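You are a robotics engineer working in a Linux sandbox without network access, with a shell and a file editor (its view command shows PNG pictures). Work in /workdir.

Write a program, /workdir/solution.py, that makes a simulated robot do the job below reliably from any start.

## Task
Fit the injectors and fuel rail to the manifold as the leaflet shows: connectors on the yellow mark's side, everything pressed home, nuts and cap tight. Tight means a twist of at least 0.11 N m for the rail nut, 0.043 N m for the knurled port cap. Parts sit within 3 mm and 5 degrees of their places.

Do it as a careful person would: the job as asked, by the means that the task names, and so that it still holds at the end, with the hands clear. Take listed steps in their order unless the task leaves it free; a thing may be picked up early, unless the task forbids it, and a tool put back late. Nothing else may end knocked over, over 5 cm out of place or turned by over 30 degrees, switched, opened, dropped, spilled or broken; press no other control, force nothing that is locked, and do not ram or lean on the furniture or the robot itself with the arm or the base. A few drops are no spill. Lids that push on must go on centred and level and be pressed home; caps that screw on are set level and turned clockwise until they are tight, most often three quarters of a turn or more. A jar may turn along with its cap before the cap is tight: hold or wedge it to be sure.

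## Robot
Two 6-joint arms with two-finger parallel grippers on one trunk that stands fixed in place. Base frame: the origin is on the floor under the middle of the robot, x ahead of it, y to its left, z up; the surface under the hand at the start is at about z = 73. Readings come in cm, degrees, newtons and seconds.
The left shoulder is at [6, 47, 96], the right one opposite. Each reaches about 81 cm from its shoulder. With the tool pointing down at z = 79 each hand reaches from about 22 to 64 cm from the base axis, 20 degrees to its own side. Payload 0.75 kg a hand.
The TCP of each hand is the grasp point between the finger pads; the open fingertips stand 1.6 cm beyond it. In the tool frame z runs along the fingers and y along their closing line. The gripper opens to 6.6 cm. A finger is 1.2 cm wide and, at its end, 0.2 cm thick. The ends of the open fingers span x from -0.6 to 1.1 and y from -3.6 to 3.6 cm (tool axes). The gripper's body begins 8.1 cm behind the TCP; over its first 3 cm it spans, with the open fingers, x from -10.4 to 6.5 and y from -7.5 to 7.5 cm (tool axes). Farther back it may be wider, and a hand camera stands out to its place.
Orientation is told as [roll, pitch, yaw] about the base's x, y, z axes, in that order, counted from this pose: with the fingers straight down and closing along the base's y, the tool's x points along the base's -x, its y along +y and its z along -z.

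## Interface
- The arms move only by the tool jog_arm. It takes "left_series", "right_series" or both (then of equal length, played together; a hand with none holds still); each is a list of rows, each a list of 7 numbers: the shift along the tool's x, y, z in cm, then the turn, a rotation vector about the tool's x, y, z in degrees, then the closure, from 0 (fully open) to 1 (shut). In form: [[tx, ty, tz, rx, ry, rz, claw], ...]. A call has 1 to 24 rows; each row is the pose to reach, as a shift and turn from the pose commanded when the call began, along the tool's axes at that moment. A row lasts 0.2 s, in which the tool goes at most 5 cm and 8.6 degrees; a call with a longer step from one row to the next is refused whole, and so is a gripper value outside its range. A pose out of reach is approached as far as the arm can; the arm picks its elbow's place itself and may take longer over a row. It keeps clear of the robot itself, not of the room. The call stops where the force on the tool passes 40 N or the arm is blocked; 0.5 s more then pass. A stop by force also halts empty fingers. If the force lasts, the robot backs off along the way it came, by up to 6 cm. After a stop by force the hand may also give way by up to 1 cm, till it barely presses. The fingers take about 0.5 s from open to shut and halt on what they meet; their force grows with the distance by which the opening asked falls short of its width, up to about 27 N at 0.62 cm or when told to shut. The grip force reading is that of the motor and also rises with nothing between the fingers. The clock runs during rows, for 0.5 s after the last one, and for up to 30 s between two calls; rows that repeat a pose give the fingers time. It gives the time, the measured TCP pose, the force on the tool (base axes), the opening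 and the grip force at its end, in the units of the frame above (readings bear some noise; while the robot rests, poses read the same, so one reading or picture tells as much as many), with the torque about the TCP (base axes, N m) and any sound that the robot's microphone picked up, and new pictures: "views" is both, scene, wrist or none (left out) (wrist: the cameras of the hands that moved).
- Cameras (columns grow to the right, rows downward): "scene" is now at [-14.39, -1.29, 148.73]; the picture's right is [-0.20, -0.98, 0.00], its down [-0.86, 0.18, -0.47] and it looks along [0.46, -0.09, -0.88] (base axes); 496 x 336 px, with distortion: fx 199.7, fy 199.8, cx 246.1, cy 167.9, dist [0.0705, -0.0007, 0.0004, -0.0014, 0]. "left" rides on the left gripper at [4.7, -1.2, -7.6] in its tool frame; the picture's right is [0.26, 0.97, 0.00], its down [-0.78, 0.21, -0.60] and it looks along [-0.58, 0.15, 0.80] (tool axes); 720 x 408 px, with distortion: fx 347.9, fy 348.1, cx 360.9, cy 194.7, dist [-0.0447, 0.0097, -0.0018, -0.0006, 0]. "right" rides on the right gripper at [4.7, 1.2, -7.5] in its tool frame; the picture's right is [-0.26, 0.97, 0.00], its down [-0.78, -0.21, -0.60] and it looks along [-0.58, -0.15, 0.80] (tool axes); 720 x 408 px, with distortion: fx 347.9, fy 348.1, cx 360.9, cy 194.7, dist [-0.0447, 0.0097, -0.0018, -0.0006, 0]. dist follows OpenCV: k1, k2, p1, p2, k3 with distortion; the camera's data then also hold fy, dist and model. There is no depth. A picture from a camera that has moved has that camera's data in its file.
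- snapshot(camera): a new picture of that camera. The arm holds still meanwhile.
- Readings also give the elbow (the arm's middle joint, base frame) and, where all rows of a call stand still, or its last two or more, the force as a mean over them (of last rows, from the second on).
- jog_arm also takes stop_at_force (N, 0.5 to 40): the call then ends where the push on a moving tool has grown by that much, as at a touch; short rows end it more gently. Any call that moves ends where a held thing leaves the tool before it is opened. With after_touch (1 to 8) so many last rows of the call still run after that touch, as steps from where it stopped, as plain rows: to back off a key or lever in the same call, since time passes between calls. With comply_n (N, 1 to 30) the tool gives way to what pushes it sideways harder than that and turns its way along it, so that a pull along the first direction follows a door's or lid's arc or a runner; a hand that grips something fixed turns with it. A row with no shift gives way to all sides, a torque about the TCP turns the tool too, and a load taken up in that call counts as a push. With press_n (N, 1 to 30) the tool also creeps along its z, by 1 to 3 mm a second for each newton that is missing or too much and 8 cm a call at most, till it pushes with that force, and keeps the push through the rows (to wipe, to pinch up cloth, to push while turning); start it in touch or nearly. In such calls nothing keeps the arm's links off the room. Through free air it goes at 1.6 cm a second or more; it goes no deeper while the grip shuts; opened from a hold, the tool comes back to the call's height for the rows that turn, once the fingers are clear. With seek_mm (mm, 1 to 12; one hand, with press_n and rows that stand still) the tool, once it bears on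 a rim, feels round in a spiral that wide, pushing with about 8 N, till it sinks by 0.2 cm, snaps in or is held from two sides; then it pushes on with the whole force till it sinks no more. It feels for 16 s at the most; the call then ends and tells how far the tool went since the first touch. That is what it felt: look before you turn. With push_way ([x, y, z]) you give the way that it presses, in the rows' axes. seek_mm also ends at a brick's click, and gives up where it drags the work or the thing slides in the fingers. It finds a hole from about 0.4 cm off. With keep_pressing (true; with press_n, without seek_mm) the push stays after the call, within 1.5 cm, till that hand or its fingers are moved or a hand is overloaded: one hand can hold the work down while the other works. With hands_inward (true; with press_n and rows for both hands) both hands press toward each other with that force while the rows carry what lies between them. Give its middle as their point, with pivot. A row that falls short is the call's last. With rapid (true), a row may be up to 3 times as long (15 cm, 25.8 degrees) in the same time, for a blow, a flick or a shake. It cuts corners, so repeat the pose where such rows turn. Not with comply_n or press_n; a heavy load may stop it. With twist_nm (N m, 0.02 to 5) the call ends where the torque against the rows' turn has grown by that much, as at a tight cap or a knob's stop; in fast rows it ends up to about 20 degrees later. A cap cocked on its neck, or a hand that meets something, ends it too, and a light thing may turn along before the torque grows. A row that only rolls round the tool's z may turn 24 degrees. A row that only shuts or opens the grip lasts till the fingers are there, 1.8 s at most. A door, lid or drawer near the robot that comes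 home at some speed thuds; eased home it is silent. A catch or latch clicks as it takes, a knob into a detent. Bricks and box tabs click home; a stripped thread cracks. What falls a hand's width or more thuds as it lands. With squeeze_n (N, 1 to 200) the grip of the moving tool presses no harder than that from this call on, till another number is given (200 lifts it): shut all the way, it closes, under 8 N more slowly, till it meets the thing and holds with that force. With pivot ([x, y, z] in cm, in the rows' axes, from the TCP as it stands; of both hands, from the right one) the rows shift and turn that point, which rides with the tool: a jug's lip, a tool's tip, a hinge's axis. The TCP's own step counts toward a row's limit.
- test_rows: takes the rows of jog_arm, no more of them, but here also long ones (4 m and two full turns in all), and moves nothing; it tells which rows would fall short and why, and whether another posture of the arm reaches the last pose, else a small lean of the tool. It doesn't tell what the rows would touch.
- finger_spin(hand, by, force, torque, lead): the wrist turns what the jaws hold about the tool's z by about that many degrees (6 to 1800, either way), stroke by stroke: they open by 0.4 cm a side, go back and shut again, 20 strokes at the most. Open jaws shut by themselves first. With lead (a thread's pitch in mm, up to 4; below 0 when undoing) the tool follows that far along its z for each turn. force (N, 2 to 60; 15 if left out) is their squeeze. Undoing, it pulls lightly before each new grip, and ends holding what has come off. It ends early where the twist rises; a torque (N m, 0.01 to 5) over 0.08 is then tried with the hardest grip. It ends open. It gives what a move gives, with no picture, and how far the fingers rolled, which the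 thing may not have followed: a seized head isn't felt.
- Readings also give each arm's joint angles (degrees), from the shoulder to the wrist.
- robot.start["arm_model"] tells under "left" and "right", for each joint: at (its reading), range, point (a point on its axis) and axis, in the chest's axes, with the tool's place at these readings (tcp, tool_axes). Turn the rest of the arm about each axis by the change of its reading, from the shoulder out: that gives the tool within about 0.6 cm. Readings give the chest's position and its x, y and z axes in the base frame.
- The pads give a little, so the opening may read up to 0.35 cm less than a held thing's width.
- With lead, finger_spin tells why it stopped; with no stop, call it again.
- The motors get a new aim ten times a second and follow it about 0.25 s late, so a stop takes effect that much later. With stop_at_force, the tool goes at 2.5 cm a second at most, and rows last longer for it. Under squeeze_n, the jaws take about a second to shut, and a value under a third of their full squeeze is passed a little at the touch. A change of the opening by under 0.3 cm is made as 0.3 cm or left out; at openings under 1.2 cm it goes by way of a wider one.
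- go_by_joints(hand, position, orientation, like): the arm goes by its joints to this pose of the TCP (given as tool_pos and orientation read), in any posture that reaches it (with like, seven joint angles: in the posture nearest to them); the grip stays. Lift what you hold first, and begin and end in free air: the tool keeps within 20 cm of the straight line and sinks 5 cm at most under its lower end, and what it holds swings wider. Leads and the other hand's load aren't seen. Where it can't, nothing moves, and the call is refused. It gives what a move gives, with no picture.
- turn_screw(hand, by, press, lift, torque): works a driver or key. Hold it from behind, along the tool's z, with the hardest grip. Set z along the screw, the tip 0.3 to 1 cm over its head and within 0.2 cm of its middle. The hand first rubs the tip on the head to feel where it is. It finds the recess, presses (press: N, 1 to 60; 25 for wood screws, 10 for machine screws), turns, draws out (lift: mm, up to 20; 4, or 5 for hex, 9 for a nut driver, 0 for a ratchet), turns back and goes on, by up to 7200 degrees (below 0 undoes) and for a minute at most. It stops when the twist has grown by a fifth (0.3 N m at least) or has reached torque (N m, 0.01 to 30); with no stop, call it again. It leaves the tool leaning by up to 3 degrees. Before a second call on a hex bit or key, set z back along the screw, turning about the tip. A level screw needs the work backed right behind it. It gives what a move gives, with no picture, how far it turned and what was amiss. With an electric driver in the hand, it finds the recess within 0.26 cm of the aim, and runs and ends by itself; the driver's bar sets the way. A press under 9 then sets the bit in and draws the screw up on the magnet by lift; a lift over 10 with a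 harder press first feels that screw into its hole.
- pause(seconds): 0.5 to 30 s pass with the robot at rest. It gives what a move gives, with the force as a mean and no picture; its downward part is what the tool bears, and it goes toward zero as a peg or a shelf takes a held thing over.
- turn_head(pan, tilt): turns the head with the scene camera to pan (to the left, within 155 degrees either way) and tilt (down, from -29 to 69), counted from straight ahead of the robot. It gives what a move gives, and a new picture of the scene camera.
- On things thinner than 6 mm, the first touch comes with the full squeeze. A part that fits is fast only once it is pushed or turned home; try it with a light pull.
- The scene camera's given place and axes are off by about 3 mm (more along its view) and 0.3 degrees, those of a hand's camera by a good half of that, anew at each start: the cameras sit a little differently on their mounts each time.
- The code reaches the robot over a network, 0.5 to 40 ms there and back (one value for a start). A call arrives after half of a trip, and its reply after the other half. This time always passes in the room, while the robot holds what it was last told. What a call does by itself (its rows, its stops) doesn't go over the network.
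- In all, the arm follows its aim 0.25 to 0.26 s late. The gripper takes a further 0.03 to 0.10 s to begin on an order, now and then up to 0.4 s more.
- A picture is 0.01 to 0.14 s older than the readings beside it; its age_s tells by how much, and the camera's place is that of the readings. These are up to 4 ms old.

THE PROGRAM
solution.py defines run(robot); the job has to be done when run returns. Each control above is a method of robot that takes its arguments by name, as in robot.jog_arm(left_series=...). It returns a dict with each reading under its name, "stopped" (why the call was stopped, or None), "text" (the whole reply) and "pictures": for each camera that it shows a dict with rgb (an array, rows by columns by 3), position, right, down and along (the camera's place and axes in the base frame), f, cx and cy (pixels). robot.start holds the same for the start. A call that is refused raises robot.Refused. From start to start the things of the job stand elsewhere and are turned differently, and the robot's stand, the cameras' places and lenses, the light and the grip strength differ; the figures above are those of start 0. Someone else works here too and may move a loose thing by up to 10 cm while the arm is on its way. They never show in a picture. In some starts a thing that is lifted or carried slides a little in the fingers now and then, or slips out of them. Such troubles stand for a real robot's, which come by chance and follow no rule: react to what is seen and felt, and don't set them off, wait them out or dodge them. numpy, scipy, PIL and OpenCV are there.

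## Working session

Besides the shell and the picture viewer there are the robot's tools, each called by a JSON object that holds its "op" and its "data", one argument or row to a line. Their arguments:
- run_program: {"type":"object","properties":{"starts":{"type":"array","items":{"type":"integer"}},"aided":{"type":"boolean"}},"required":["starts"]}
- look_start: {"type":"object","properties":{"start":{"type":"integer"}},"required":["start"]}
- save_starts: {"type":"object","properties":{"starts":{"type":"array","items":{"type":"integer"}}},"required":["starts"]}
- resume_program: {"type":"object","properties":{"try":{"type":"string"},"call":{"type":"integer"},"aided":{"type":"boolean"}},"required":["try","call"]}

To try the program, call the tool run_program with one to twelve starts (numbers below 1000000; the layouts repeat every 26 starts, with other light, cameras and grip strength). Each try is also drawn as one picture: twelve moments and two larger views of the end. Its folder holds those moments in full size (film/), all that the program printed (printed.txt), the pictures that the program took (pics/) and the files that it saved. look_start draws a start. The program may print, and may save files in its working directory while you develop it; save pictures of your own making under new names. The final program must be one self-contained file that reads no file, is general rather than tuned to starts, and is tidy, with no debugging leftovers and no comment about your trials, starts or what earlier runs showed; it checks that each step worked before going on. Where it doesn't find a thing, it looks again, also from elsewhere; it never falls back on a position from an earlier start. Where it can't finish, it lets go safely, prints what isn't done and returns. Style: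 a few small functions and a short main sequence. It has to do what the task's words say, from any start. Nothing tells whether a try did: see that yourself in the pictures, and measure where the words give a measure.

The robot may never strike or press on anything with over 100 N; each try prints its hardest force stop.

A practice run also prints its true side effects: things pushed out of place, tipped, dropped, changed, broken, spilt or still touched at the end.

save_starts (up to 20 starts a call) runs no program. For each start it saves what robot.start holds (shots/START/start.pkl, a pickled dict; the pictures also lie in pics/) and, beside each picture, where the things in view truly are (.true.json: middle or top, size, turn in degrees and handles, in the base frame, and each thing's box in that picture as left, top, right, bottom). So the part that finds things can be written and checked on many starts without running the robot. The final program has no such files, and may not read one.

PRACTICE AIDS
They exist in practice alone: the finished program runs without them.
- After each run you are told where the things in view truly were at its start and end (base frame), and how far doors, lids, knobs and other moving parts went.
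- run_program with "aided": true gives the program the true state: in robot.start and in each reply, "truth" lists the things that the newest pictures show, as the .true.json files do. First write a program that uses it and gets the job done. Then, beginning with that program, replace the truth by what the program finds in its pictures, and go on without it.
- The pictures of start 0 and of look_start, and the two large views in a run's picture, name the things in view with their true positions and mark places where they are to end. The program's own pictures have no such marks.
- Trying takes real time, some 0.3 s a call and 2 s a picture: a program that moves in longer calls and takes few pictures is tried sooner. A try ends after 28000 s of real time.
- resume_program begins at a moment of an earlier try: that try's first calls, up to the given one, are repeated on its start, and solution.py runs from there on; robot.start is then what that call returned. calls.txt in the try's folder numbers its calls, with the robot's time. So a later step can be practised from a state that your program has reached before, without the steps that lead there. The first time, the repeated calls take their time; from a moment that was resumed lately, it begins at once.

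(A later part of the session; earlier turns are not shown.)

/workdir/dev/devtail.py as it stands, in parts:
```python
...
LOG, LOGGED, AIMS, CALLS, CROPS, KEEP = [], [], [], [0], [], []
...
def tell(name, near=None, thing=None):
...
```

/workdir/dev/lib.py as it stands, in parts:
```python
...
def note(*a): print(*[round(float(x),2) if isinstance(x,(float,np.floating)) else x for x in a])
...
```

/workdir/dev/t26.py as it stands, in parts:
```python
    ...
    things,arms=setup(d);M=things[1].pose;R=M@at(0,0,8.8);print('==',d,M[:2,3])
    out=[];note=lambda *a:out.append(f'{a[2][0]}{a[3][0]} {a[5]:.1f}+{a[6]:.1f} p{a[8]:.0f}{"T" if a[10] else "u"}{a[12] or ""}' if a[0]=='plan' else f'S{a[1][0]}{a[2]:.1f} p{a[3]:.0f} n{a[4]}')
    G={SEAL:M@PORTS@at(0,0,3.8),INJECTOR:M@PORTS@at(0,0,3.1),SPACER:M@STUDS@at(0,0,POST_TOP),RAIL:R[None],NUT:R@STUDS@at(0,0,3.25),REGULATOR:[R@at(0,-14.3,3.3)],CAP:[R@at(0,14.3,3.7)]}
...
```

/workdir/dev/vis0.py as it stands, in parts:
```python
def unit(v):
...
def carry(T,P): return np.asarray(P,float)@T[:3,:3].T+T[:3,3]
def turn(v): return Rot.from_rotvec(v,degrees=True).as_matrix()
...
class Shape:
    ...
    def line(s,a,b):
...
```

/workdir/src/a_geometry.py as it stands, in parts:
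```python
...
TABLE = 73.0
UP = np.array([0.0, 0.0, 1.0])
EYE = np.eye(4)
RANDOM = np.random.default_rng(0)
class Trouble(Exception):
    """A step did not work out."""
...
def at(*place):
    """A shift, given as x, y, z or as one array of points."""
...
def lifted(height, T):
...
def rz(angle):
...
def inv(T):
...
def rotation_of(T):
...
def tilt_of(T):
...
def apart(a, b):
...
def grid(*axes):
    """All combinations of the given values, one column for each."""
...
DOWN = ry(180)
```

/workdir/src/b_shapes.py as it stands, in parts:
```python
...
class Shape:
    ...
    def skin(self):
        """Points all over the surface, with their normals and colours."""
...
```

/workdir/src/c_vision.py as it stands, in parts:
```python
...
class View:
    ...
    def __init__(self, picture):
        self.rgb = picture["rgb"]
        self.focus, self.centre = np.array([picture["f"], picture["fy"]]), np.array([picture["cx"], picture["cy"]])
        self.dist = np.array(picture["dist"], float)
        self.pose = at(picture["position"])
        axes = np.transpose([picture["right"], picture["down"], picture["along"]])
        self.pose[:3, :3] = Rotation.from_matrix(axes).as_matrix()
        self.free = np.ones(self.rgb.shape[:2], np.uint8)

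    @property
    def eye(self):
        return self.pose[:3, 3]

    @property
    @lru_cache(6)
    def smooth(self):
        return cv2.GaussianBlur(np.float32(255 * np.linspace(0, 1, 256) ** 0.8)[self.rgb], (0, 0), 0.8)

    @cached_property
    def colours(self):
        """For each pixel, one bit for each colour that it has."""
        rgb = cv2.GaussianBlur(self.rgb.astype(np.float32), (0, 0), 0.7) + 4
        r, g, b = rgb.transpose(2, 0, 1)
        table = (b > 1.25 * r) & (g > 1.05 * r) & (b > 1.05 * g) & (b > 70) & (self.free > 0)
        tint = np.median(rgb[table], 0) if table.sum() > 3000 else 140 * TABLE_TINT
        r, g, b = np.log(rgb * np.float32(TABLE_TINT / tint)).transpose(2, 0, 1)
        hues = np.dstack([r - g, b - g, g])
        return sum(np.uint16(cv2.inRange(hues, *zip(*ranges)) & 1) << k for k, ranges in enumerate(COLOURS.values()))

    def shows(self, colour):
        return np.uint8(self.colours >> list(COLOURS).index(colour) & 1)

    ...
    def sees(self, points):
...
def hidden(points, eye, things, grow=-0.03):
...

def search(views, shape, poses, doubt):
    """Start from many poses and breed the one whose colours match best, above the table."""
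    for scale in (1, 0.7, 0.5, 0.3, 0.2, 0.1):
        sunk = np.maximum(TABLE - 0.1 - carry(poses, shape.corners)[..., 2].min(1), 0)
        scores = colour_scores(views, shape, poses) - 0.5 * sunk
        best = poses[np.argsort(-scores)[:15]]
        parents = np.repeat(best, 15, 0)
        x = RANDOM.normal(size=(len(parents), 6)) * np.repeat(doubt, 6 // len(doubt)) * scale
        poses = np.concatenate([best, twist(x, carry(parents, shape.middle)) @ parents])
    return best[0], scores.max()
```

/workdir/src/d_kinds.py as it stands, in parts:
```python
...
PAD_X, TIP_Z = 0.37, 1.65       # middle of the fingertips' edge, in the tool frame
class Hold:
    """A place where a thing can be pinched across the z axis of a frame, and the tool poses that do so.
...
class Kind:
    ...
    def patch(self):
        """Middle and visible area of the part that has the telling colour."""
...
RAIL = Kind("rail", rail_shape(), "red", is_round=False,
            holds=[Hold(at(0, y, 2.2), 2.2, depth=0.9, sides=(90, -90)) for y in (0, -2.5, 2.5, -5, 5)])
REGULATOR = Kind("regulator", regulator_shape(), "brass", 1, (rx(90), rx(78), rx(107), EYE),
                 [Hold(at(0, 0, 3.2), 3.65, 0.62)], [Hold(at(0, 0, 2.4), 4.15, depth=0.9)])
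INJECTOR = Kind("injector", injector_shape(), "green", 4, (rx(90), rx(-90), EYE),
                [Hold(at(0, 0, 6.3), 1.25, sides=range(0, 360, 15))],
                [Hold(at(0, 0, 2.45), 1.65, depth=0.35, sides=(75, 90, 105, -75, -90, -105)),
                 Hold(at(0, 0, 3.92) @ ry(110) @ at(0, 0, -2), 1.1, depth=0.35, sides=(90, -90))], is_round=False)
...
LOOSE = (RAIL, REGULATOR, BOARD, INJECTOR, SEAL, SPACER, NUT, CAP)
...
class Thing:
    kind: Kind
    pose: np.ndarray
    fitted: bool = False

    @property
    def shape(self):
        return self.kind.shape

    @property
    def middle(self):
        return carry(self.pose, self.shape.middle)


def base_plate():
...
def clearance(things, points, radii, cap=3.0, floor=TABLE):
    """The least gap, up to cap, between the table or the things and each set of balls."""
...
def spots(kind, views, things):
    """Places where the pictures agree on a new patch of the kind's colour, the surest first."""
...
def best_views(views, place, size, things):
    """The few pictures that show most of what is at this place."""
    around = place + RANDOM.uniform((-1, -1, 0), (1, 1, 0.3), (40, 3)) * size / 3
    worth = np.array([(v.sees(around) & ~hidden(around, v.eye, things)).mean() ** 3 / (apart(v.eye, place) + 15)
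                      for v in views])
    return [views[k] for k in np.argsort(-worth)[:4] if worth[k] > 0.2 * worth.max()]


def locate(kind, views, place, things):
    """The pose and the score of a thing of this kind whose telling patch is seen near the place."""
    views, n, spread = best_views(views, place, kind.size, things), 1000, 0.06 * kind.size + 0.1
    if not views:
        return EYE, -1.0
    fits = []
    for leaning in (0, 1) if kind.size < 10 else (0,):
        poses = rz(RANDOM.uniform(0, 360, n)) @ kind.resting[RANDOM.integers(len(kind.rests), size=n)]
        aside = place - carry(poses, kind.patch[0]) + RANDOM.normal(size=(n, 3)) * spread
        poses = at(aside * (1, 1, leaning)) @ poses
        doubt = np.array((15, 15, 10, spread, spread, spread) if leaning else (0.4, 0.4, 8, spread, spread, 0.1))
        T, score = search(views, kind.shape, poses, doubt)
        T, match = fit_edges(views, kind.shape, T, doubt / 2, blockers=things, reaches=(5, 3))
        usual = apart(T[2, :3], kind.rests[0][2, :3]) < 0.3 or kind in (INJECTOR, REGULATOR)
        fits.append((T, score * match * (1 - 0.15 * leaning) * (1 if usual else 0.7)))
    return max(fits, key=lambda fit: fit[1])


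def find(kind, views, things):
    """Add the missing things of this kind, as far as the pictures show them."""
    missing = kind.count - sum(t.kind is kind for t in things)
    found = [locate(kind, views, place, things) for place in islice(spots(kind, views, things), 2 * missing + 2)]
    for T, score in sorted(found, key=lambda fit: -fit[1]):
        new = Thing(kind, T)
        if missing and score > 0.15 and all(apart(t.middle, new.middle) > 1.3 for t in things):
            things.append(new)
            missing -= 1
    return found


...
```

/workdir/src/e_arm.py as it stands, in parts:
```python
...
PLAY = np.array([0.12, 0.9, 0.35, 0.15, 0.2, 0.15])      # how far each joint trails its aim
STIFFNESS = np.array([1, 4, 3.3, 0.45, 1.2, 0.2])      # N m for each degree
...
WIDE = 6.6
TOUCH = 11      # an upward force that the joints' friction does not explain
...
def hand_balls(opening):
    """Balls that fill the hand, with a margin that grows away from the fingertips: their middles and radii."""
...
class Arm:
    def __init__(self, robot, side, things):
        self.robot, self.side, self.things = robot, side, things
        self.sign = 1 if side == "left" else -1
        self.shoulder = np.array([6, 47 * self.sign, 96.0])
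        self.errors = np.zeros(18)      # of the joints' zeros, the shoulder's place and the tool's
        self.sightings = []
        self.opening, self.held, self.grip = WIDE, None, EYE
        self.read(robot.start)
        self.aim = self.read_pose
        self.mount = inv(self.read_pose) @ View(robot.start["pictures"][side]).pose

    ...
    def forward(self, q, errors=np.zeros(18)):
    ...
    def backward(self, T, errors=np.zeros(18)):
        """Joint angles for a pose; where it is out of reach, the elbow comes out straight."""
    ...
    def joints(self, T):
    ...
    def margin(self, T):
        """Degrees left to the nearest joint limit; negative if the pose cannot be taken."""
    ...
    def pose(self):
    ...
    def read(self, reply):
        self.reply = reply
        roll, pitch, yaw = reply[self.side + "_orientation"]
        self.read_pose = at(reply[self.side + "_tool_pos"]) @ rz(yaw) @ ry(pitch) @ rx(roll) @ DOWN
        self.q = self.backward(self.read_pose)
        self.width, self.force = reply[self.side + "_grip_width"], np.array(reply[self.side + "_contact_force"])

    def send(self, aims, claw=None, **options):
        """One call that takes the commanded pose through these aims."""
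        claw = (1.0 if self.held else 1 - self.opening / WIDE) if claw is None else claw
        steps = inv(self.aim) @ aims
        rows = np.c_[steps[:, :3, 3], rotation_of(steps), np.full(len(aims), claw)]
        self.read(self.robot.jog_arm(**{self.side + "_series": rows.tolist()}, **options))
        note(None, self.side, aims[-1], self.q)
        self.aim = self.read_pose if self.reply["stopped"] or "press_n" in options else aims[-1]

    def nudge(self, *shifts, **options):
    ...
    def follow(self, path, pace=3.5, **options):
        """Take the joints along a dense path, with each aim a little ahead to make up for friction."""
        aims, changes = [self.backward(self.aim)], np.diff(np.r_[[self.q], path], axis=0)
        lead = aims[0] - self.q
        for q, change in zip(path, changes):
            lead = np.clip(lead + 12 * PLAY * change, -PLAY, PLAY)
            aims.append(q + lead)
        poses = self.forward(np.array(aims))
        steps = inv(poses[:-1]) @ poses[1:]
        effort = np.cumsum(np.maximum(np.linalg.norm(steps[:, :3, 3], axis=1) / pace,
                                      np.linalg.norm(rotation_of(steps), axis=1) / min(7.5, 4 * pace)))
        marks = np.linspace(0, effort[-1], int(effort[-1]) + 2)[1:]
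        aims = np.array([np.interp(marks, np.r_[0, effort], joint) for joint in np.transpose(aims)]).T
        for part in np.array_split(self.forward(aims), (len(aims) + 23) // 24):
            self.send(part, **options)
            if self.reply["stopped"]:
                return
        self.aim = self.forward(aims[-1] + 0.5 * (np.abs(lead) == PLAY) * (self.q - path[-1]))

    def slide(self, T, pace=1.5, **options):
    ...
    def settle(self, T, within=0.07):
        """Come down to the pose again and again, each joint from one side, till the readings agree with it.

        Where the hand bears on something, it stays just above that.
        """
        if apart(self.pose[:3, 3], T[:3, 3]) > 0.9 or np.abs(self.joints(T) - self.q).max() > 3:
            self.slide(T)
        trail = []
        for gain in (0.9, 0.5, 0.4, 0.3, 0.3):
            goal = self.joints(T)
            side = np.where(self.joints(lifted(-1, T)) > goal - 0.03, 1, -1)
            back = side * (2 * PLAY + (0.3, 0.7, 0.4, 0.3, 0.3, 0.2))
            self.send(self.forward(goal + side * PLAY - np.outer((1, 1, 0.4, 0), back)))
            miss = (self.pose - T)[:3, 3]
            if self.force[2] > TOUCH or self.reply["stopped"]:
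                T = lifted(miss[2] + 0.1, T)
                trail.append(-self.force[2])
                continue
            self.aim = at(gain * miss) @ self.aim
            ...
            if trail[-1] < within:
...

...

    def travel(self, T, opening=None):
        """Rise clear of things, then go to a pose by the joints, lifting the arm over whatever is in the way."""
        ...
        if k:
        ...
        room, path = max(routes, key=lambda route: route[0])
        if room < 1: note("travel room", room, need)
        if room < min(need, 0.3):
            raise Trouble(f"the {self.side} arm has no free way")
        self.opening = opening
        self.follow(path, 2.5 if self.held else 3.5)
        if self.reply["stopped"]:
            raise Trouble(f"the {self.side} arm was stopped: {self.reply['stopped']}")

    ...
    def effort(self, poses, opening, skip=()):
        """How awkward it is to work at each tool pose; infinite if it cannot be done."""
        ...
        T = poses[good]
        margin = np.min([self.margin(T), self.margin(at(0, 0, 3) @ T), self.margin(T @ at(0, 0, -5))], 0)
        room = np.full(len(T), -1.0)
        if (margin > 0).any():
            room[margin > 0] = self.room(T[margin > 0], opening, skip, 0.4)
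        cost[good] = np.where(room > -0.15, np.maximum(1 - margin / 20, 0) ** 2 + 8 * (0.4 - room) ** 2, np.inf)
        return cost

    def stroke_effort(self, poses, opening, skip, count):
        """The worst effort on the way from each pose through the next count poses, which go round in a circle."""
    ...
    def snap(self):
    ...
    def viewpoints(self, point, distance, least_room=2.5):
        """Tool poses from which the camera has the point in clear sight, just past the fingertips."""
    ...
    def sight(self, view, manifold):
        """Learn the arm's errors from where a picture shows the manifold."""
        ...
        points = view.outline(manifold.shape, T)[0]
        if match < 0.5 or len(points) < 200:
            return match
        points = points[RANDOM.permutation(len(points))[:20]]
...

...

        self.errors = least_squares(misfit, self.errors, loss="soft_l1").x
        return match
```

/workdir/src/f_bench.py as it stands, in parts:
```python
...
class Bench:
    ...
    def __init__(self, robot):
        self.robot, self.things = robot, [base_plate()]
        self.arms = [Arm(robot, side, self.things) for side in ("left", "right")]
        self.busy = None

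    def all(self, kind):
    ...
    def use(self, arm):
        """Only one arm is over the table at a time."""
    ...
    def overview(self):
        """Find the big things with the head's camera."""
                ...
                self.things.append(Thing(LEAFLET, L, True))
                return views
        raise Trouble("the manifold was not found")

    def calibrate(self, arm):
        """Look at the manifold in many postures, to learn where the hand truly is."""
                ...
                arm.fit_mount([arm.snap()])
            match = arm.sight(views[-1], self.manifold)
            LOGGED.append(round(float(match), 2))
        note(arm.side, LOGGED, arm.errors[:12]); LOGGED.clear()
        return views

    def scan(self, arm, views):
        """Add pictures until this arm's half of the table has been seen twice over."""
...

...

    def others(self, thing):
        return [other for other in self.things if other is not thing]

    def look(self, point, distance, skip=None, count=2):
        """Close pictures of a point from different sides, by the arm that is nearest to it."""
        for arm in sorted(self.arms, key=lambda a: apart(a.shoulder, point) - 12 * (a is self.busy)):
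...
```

```bash
cd /workdir && cp -r src dev/src_old && python3 - <<'E'
import re
def sub(fn, a, b, n=1):
    s=open(fn).read(); assert s.count(a)>=1, (fn,a); open(fn,'w').write(s.replace(a,b) if n==0 else s.replace(a,b,n))
# ---- vision
sub('src/c_vision.py','''def search(views, shape, poses, doubt):
    """Start from many poses and breed the one whose colours match best, above the table."""''','''def search(views, shape, poses, doubt, floor=TABLE):
    """Start from many poses and breed the one whose colours match best, above the floor."""''')
sub('src/c_vision.py','np.maximum(TABLE - 0.1 - carry','np.maximum(floor - 0.1 - carry')
# ---- kinds
sub('src/d_kinds.py','''    @cached_property
    def resting(self):
        """Its poses at rest on the table, about the origin."""
        rests = np.array(self.rests) @ at(-self.shape.middle * (0, 0, 1))
        return at(0, 0, TABLE - carry(rests, self.shape.corners)[..., 2].min(1)) @ rests
''','''    def strewn(self, n, rests=None):
        """So many poses at rest on the table, about the origin, turned at random."""
        rests = np.array(rests or self.rests) @ at(-self.shape.middle * UP)
        rests = at(0, 0, TABLE - carry(rests, self.shape.corners)[..., 2].min(1)) @ rests
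        return rz(RANDOM.uniform(0, 360, n)) @ RANDOM.choice(rests, n)
''')
sub('src/d_kinds.py','''holds=[Hold(at(0, y, 2.2), 2.2, depth=0.9, sides=(90, -90)) for y in (0, -2.5, 2.5, -5, 5)])''',
'''holds=[Hold(at(0, y, 2.4), 2.2, depth=0.6 if y else 1.1, sides=(90, -90)) for y in range(-4, 5)])''')
sub('src/d_kinds.py','''rz(RANDOM.uniform(0, 360, n)) @ kind.resting[RANDOM.integers(len(kind.rests), size=n)]''','kind.strewn(n)')
sub('src/d_kinds.py','''    fitted: bool = False
''','''    fitted: bool = False
    setbacks: int = 0
''')
sub('src/d_kinds.py','''def find(kind, views, things):
    """Add the missing things of this kind, as far as the pictures show them."""
    missing = kind.count - sum(t.kind is kind for t in things)
    found = [locate(kind, views, place, things) for place in islice(spots(kind, views, things), 2 * missing + 2)]
    for T, score in sorted(found, key=lambda fit: -fit[1]):
        new = Thing(kind, T)
        if missing and score > 0.15 and all(apart(t.middle, new.middle) > 1.3 for t in things):
            things.append(new)
            missing -= 1
    return found
''','''def find(kind, views, things, mistakes=()):
    """Add the missing things of this kind, as far as the pictures show them."""
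    missing = kind.count - sum(t.kind is kind for t in things)
    places = islice(spots(kind, views, things), 2 * missing + 2 + len(mistakes)) if missing and views else ()
    found = [locate(kind, views, place, things) for place in places]
    for T, score in sorted(found, key=lambda fit: -fit[1]):
        new = Thing(kind, T)
        if missing and score > 0.1 and all(apart(t.middle, new.middle) > 1.3 for t in [*things, *mistakes]):
            things.append(new)
            missing -= 1
    note("find", kind.name, "missing", missing, np.sort([f[1] for f in found])[::-1][:6]) if found else 0
''')
# ---- arm
f='src/e_arm.py'
sub(f,'''    def __init__(self, robot, side, things):
        self.robot, self.side, self.things = robot, side, things
''','''    def __init__(self, robot, side, things, sounds):
        self.robot, self.side, self.things, self.sounds = robot, side, things, sounds
''')
sub(f,'''        self.opening, self.held, self.grip = WIDE, None, EYE
''','''        self.opening, self.is_shut, self.held, self.grip = WIDE, False, None, EYE
''')
sub(f,'''np.array(reply[self.side + "_contact_force"])

    def send(self, aims, claw=None, **options):
        """One call that takes the commanded pose through these aims."""
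        claw = (1.0 if self.held else 1 - self.opening / WIDE) if claw is None else claw
''','''np.array(reply[self.side + "_contact_force"])
        self.sounds += [line for line in reply["text"].splitlines() if line.startswith("heard")]

    def send(self, aims, **options):
        """One call that takes the commanded pose through these aims."""
        claw = 1.0 if self.is_shut else 1 - self.opening / WIDE
''')
sub(f,'''        note(None, self.side, aims[-1], self.q)
        self.aim = self.read_pose if self.reply["stopped"] or "press_n" in options else aims[-1]
''','''        self.aim = self.read_pose if self.reply["stopped"] else aims[-1]
        if self.held:
            self.held.pose = self.pose @ inv(self.grip)
            if self.width < 0.55 * self.opening:
                lost, self.held = self.held, None
                raise Trouble(f"the {lost.kind.name} slipped from the fingers")
''')
sub(f,'''            if self.reply["stopped"]:
                return
        self.aim''','''            if "torque grew" in str(self.reply["stopped"]):
                return
            if self.reply["stopped"]:
                raise Trouble(f"the {self.side} arm was stopped: {self.reply['stopped']}")
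        self.aim''')
s=open(f).read()
a=s.index('        trail = []\n        for gain'); b=s.index('    def travel(')
s=s[:a]+'''        trail = []  # dbg
        for gain in (0.9, 0.5, 0.4, 0.3, 0.3):
            goal = self.joints(T)
            side = np.where(self.joints(lifted(-1, T)) > goal - 0.03, 1, -1)
            back = side * (2 * PLAY + (0.3, 0.7, 0.4, 0.3, 0.3, 0.2))
            self.send(self.forward(goal + side * PLAY - np.outer((1, 1, 0.4, 0), back)))
            miss = (self.pose - T)[:3, 3]
            trail.append(-self.force[2] if self.force[2] > TOUCH else np.linalg.norm(miss * (1, 1, 0.5)))  # dbg
            if self.force[2] > TOUCH or self.reply["stopped"]:
                T = lifted(miss[2] + 0.1, T)
                continue
            self.aim = at(gain * miss) @ self.aim
            if np.linalg.norm(miss * (1, 1, 0.5)) < within:
                break
        note("settle" if trail[-1] < 2 * within and min(trail) > 0 else "UNSETTLED", np.array(trail))

    def push(self, point, force, give):
        """Push straight down at a point of the hand or its load, which may sink by give, or till something snaps."""
        start, aim, idle = self.pose, self.backward(self.aim), np.clip(self.force[2], 2, 6)
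        levers = np.degrees(carry(self.forward(self.q + 0.01 * np.eye(6), self.errors) @ inv(start), point) - point)
        wanted, sounds = 0, len(self.sounds)
        trail = []  # dbg
        for _ in range(12):
            wanted += min(4, force + idle - self.force[2])
            sunk = np.clip(start[2, 3] - self.pose[2, 3] + 0.15, 0, give)
            level = aim + self.joints(lifted(-sunk, start)) - self.joints(start)
            self.send(self.forward(np.tile(level - wanted * levers[:, 2] / STIFFNESS, (3, 1))))
            trail.append((round(self.force[2] - idle), start[2, 3] - self.pose[2, 3]))  # dbg
            is_hard = self.force[2] - idle > force - 1 or np.linalg.norm(self.force) > 35
            if is_hard or self.reply["stopped"] or len(self.sounds) > sounds:
                break
        note("push", idle, *np.array(trail).T, (self.pose - start)[:2, 3], self.force)
        if not self.reply["stopped"]:
            self.send(self.forward(level - np.outer((0.6, 0.2, 0), wanted * levers[:, 2] / STIFFNESS)))

'''+s[b:]
open(f,'w').write(s)
sub(f,'''        if room < 1: note("travel room", room, need)
''','''        note("travel room", room, need) if room < 1 else 0
''')
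sub(f,'''        if self.reply["stopped"]:
            raise Trouble(f"the {self.side} arm was stopped: {self.reply['stopped']}")

    def swing''','''        if apart(self.pose[:3, 3], T[:3, 3]) > 3:
            raise Trouble(f"the {self.side} arm fell short of its goal")

    def swing''')
sub(f,'''        self.opening = opening
        self.send(np.array([self.aim] * 4), 1 - opening / WIDE, squeeze_n=squeeze)
        self.opening = opening or self.width
''','''        self.opening, self.is_shut = opening or self.opening, not opening
        self.send(np.array([self.aim] * 4), squeeze_n=squeeze)
        self.opening = opening or self.width
''')
sub(f,'''        margin = np.min([self.margin(T), self.margin(at(0, 0, 3) @ T), self.margin(T @ at(0, 0, -5))], 0)
''','''        margin = np.min([self.margin(T), self.margin(lifted(3, T)), self.margin(T @ at(0, 0, -5))], 0)
''')
sub(f,'''        cost[good] = np.where(room > -0.15, np.maximum(1 - margin / 20, 0) ** 2 + 8 * (0.4 - room) ** 2, np.inf)
''','''        cramped = np.select([room < -0.5, room < -0.15], [np.inf, 6]) + 8 * (0.4 - room) ** 2
        cost[good] = np.maximum(1 - margin / 20, 0) ** 2 + cramped
''')
# ---- bench
f='src/f_bench.py'
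sub(f,'''        self.robot, self.things = robot, [base_plate()]
        self.arms = [Arm(robot, side, self.things) for side in ("left", "right")]
        self.busy = None
''','''        self.robot, self.things, self.sounds = robot, [base_plate()], []
        self.arms = [Arm(robot, side, self.things, self.sounds) for side in ("left", "right")]
        self.busy = None        # the arm that is over the table
        self.work = None        # the part that is being fitted
''')
s=open(f).read()
a=s.index('    def scan(')
s=s[:a]+'''    def scan(self, arm):
        """Pictures that show this arm's half of the table twice over."""
        self.use(arm)
        cells = grid(np.arange(23, 78, 3), np.arange(0, 62, 3) * arm.sign, (TABLE + 1,)).T
        cells = cells[apart(cells[:, :2], arm.shoulder[:2]) < 78]
        cells = RANDOM.permutation(cells[clearance(self.things, cells[:, None], np.zeros(1)) > 0.5])
        poses = np.concatenate([arm.viewpoints(cell, 34) for cell in cells[::9]])
        probe, views = arm.snap(), []

        def shown(camera):
            probe.pose = camera
            return probe.sees(cells) & (apart(cells, probe.eye) < 50) & (unit(probe.eye - cells)[:, 2] > 0.5)

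        sights = np.array([shown(T @ arm.mount) for T in poses])
        counts = np.zeros(len(cells))
        for _ in range(12):
            gains = sights @ np.select([counts == 0, counts == 1], [1, 0.4])
            k = gains.argmax()
            if gains[k] < 5:
                break
            arm.travel(poses[k], WIDE)
            views.append(arm.snap())
            counts += shown(views[-1].pose) & ~hidden(cells, views[-1].eye, self.things)
            sights[apart(poses[:, :3, 3], poses[k, :3, 3]) < 6] = False
        return views

    def survey(self):
        self.overview()
        views = [view for arm in self.arms for view in self.calibrate(arm) + self.scan(arm)]
        for kind in LOOSE:
            find(kind, views, self.things)

    def look(self, point, distance, skip=None, count=2):
        """Close pictures of a point from different sides, by the arm that is nearest to it."""
        for arm in sorted(self.arms, key=lambda a: apart(a.shoulder, point) - 12 * (a is self.busy)):
            poses = arm.viewpoints(point, distance)
            eyes = carry(poses, arm.mount[:3, 3])
            clear = np.array([not hidden(point[None], eye, self.others(skip), 0.4)[0] for eye in eyes], bool)
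            if clear.sum() > 3 or len(poses) > 20:
                break
        else:
            return self.look(point, distance + 5, skip, count) if distance < 40 else []
        self.use(arm)
        rays, views = unit(eyes - point), []
        cost = 100 * (1 - rays[:, 2]) + 200 * ~clear
        for _ in range(count):
            k = (cost + 0.3 * np.abs(arm.joints(poses) - arm.q).max(1)).argmin()
            arm.travel(poses[k], WIDE)
            views.append(arm.snap())
            cost += 300 * np.maximum(0.6 - apart(rays, rays[k]), 0)
        return views

    def inspect(self, thing):
        """Look closely at a loose thing to learn its pose; tells whether it is there."""
        kind = thing.kind
        views = self.look(thing.middle, 14 + 0.5 * kind.size, thing)
        T, score = locate(kind, views, carry(thing.pose, kind.patch[0]), self.others(thing))
        if score > 0.19:
            thing.pose = T
        note("inspect", kind.name, score, T[:3, 3], tilt_of(T), tell(thing))
        return score > 0.19

    def seek(self, kind, near):
        """A loose thing of this kind; one that is not where it was is sought nearby, then all over the table."""
        views, mistakes = [], []
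        for _ in range(10):
            loose = [thing for thing in self.all(kind) if not thing.fitted]
            if loose:
                thing = min(loose, key=lambda t: (t.setbacks, t is not self.work, apart(t.middle, near)))
                if self.inspect(thing):
                    return thing
                self.things.remove(thing)
                mistakes.append(thing)
                below = np.r_[thing.middle[:2], TABLE + 1]
                find(kind, self.look(below, 30, count=3), self.things, mistakes)
            else:
                views, mistakes = [view for arm in self.arms for view in self.scan(arm)], []
            find(kind, views, self.things, mistakes)
        raise Trouble(f"no loose {kind.name} was found")
'''
s=s.replace('''    @property
    def manifold(self):''','''    def others(self, thing):
        return [other for other in self.things if other is not thing]

    @property
    def manifold(self):''')
s=s.replace('''            match = arm.sight(views[-1], self.manifold)
            LOGGED.append(round(float(match), 2))
        note(arm.side, LOGGED, arm.errors[:12]); LOGGED.clear()
        return views
''','''            arm.sight(views[-1], self.manifold)
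        note(arm.side, len(views), arm.errors[:12])
        for view in views:
            view.pose = arm.forward(view.q, arm.errors) @ arm.mount
        return views
''')
s=s.replace('''                return views
        raise Trouble("the manifold''','''                return
        raise Trouble("the manifold''')
open(f,'w').write(s)
sub('src/e_arm.py','''len(points) < 200:
            return match''','''len(points) < 200:
            return''')
sub('src/e_arm.py','''loss="soft_l1").x
        return match
''','''loss="soft_l1").x
''')
sub('src/d_kinds.py','if worth[k] > 0.2 * worth.max()]','if worth[k] > 0.2 * worth.max()]')
E
cat > src/g_plan.py <<'E'


# ---------------------------------------------------------------- choosing arm and grip

SPINS = rz(np.arange(0, -360, -15))
SLACK = 1.0     # how much wider than a thing the fingers open


@dataclass
class Move:
    arm: Arm
    width: float
    source: np.ndarray      # the thing's pose now; a round thing may count as turned about its axis
    grip: np.ndarray
    target: np.ndarray
    is_last: bool = True


@lru_cache
def grips_of(kind, hold):
    """Those grips of a hold in which the hand keeps clear of the thing itself."""
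    points, radii = hand_balls(round(hold.width + SLACK, 1))
    return hold.grips[clearance([Thing(kind, EYE)], carry(hold.grips, points), radii, floor=-99) > -0.12]


def stopovers(thing, things, rests):
    """Free places where the thing could be put down on the table."""
    kind, n = thing.kind, 1500
    places = RANDOM.uniform((25, -45, 0), (58, 45, 0), (n, 3)) * RANDOM.choice([(1, 1, 1), (1, 0.3, 1)], n)
    poses = at(places) @ kind.strewn(n, rests)
    points = carry(poses, kind.shape.skin[0][:60])
    others = [t for t in things if t is not thing]
    free = clearance(others, points * (1, 1, 0) + (TABLE + 1.5) * UP, np.zeros(60), floor=-99) > 2.4
    return poses[free & (points[..., 0].min(1) > 24)][:60 if kind.is_round else 150]


def plan(arms, thing, goals, penalties=0.0, stroke=0):
    """The next move that brings the thing to one of the goal poses, by way of the table if need be.

    Each goal may have a penalty; from the goal, the hand is to have room for a clockwise stroke of so many degrees.
    """
    kind, holds = thing.kind, [*thing.kind.holds, *thing.kind.spare_holds]
    grips = np.concatenate([grips_of(kind, hold) for hold in holds])
    which = np.concatenate([np.full(len(grips_of(kind, hold)), k) for k, hold in enumerate(holds)])
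    spins = SPINS if kind.is_round else EYE[None]

    def efforts(poses, count=0, extra=0.0):
        """For each row of poses, each arm and each grip: the least effort, and the pose that has it."""
        costs = np.stack([np.concatenate([
            arm.stroke_effort(poses[:, :, None] @ grips_of(kind, hold), hold.width + SLACK, [thing], count)
            for hold in holds], 2) for arm in arms], 2) + np.reshape(extra, (-1, 1, 1))
        costs += RANDOM.uniform(0, 0.3 * thing.setbacks, costs.shape)
        return costs.min(1), costs.argmin(1)

    here, there = (thing.pose @ spins)[None], goals[None]
    (take, take_as), (put, put_as) = efforts(here), efforts(there, stroke // 15, penalties)
    pads = carry(grips, (PAD_X, 0, 1.2))
    fuss = (0.3 * np.abs(pads[:, 1]) + 0.05 * pads[:, 1] ** 2) * (kind is RAIL)
    askew = 1 + grips[:, 2, 2] + 5 * (1 - unit(carry(grips, arms[0].mount[:3, 3]) - pads)[:, 2])
    put = np.where(which < len(kind.holds), put + fuss + askew, np.inf)
    if (take + put).min() > put.min() + 3:
        stops = stopovers(thing, arms[0].things, kind.steady_rests)[:, None] @ spins[::2]
        costs, costs_as = efforts(stops)
        costs, onward = costs + fuss, put[0]
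        for _ in range(3):
            values = 3 + (costs + onward).min((1, 2))[:, None, None]
            onward = np.minimum(put[0], (costs + values).min(0, initial=np.inf))
        put, put_as, there = np.r_[put, costs + values], np.r_[put_as, costs_as], [*there, *stops]
    total = take + put
    k, a, g = np.unravel_index(total.argmin(), total.shape)
    if np.isinf(total.min()):
        raise Trouble(f"there is no way to get hold of the {kind.name}")
    note("plan", kind.name, arms[a].side, "direct" if k == 0 else "relay", "cost", take[0, a, g], put[k, a, g], "pitch", 180 - tilt_of(grips[g]), "top", bool(grips[g][2, 0] > 0), "hold", which[g])
    source, target = here[0, take_as[0, a, g]], there[k][put_as[k, a, g]]
    return Move(arms[a], holds[which[g]].width, source, grips[g], target, k == 0)


def plan_aside(arm):
    """A pose on the table in which the held thing can be put down, at rest if the grip allows it."""
    hanging = turn(rotation_of(DOWN @ inv(arm.grip)))
    for rests in (arm.held.kind.steady_rests, [hanging]):
        spins = SPINS if arm.held.kind.is_round else EYE
        stops = (stopovers(arm.held, arm.things, rests)[:, None] @ spins).reshape(-1, 4, 4)
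        costs = arm.effort(stops @ arm.grip, arm.opening + SLACK, [arm.held])
        if np.any(costs < 5):
            return stops[(costs + 0.02 * apart(stops[:, :3, 3], arm.held.middle)).argmin()]
    raise Trouble(f"there is no room to put down the {arm.held.kind.name}")


def plan_stroke(bench, thing, hold, angle):
    """A grip from which an upright thing can be turned by this angle or a good part of it, and that part."""
    grips = hold.grips[hold.grips[:, 2, 2] < -0.65]
    poses = at(thing.pose[:3, 3]) @ SPINS[::-1 if angle > 0 else 1, None] @ grips
    for count in range(min(8, int(abs(angle) / 15) + 1), 0, -1):
        costs = np.array([arm.stroke_effort(poses, hold.width + SLACK, [thing], count) + 0.1 * (arm is not bench.busy)
                          for arm in bench.arms]) + 0.5 * (1 + grips[:, 2, 2])
        if costs.min() < 0.5 + 3 / count:
            a, k, g = np.unravel_index(costs.argmin(), costs.shape)
            note("plan stroke", bench.arms[a].side, costs.min(), 180 - tilt_of(grips[g]), count)
            move = Move(bench.arms[a], hold.width, thing.pose, inv(thing.pose) @ poses[k, g], thing.pose)
            return move, np.clip(angle, -15 * count, 15 * count)
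    raise Trouble(f"no hand has room to turn the {thing.kind.name}")
E
python3 - <<'E'
def sub(fn, a, b):
    s=open(fn).read(); assert s.count(a)>=1, (fn,a); open(fn,'w').write(s.replace(a,b,1))
sub('/workdir/src/d_kinds.py','''    def strewn(self''','''    @property
    def steady_rests(self):
        return self.rests[:-1] if self in (INJECTOR, REGULATOR) else self.rests

    def strewn(self''')
E
sed -i "s/if a\[0\]=='plan' else f'S/if a[0]=='plan' else '' if a[0]=='find' else f'S/" dev/t26.py; time python3 dev/t26.py 009_start5
```

```text
== 009_start5 [56.95  0.32]
seal      lr 0.0+4.2 p15u rd 0.0+1.2 p22T | lr 0.7+4.6 p38u rd 0.0+1.6 p30T | ld 0.0+1.6 p30T | ld 0.0+1.2 p22T | 2.3
injector  lr 0.0+3.8 p90u1 rd 0.4+0.3 p38T Sr0.5 p30 n8 | lr 0.0+3.9 p98u1 rd 0.6+0.4 p38T Sr0.6 p38 n5 | ld 0.9+0.6 p45T Sl0.6 p38 n5 | ld 1.1+0.3 p38T Sl0.4 p30 n8 | 10.3
spacer    rd 0.0+0.3 p30T | rr 0.8+3.3 p53u ld 0.0+0.3 p30T | 1.0
rail      rd 0.0+6.6 p38u1 | 0.1
nut       rd 0.3+3.2 p30u Sr0.9 p38 n5 | FAIL[62. 23. 74.][ 0.2  0.8 -0.6] Sl0.9 p38 n5 | 0.9
regulator FAIL[69. 19. 75.][-1.  0. -0.] | 1.0
cap       rr 0.3+3.4 p30u ld 0.0+0.4 p22T Sl0.2 p22 n8 | 0.8
real	0m17.334s
user	0m22.899s
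sys	0m0.458s
```

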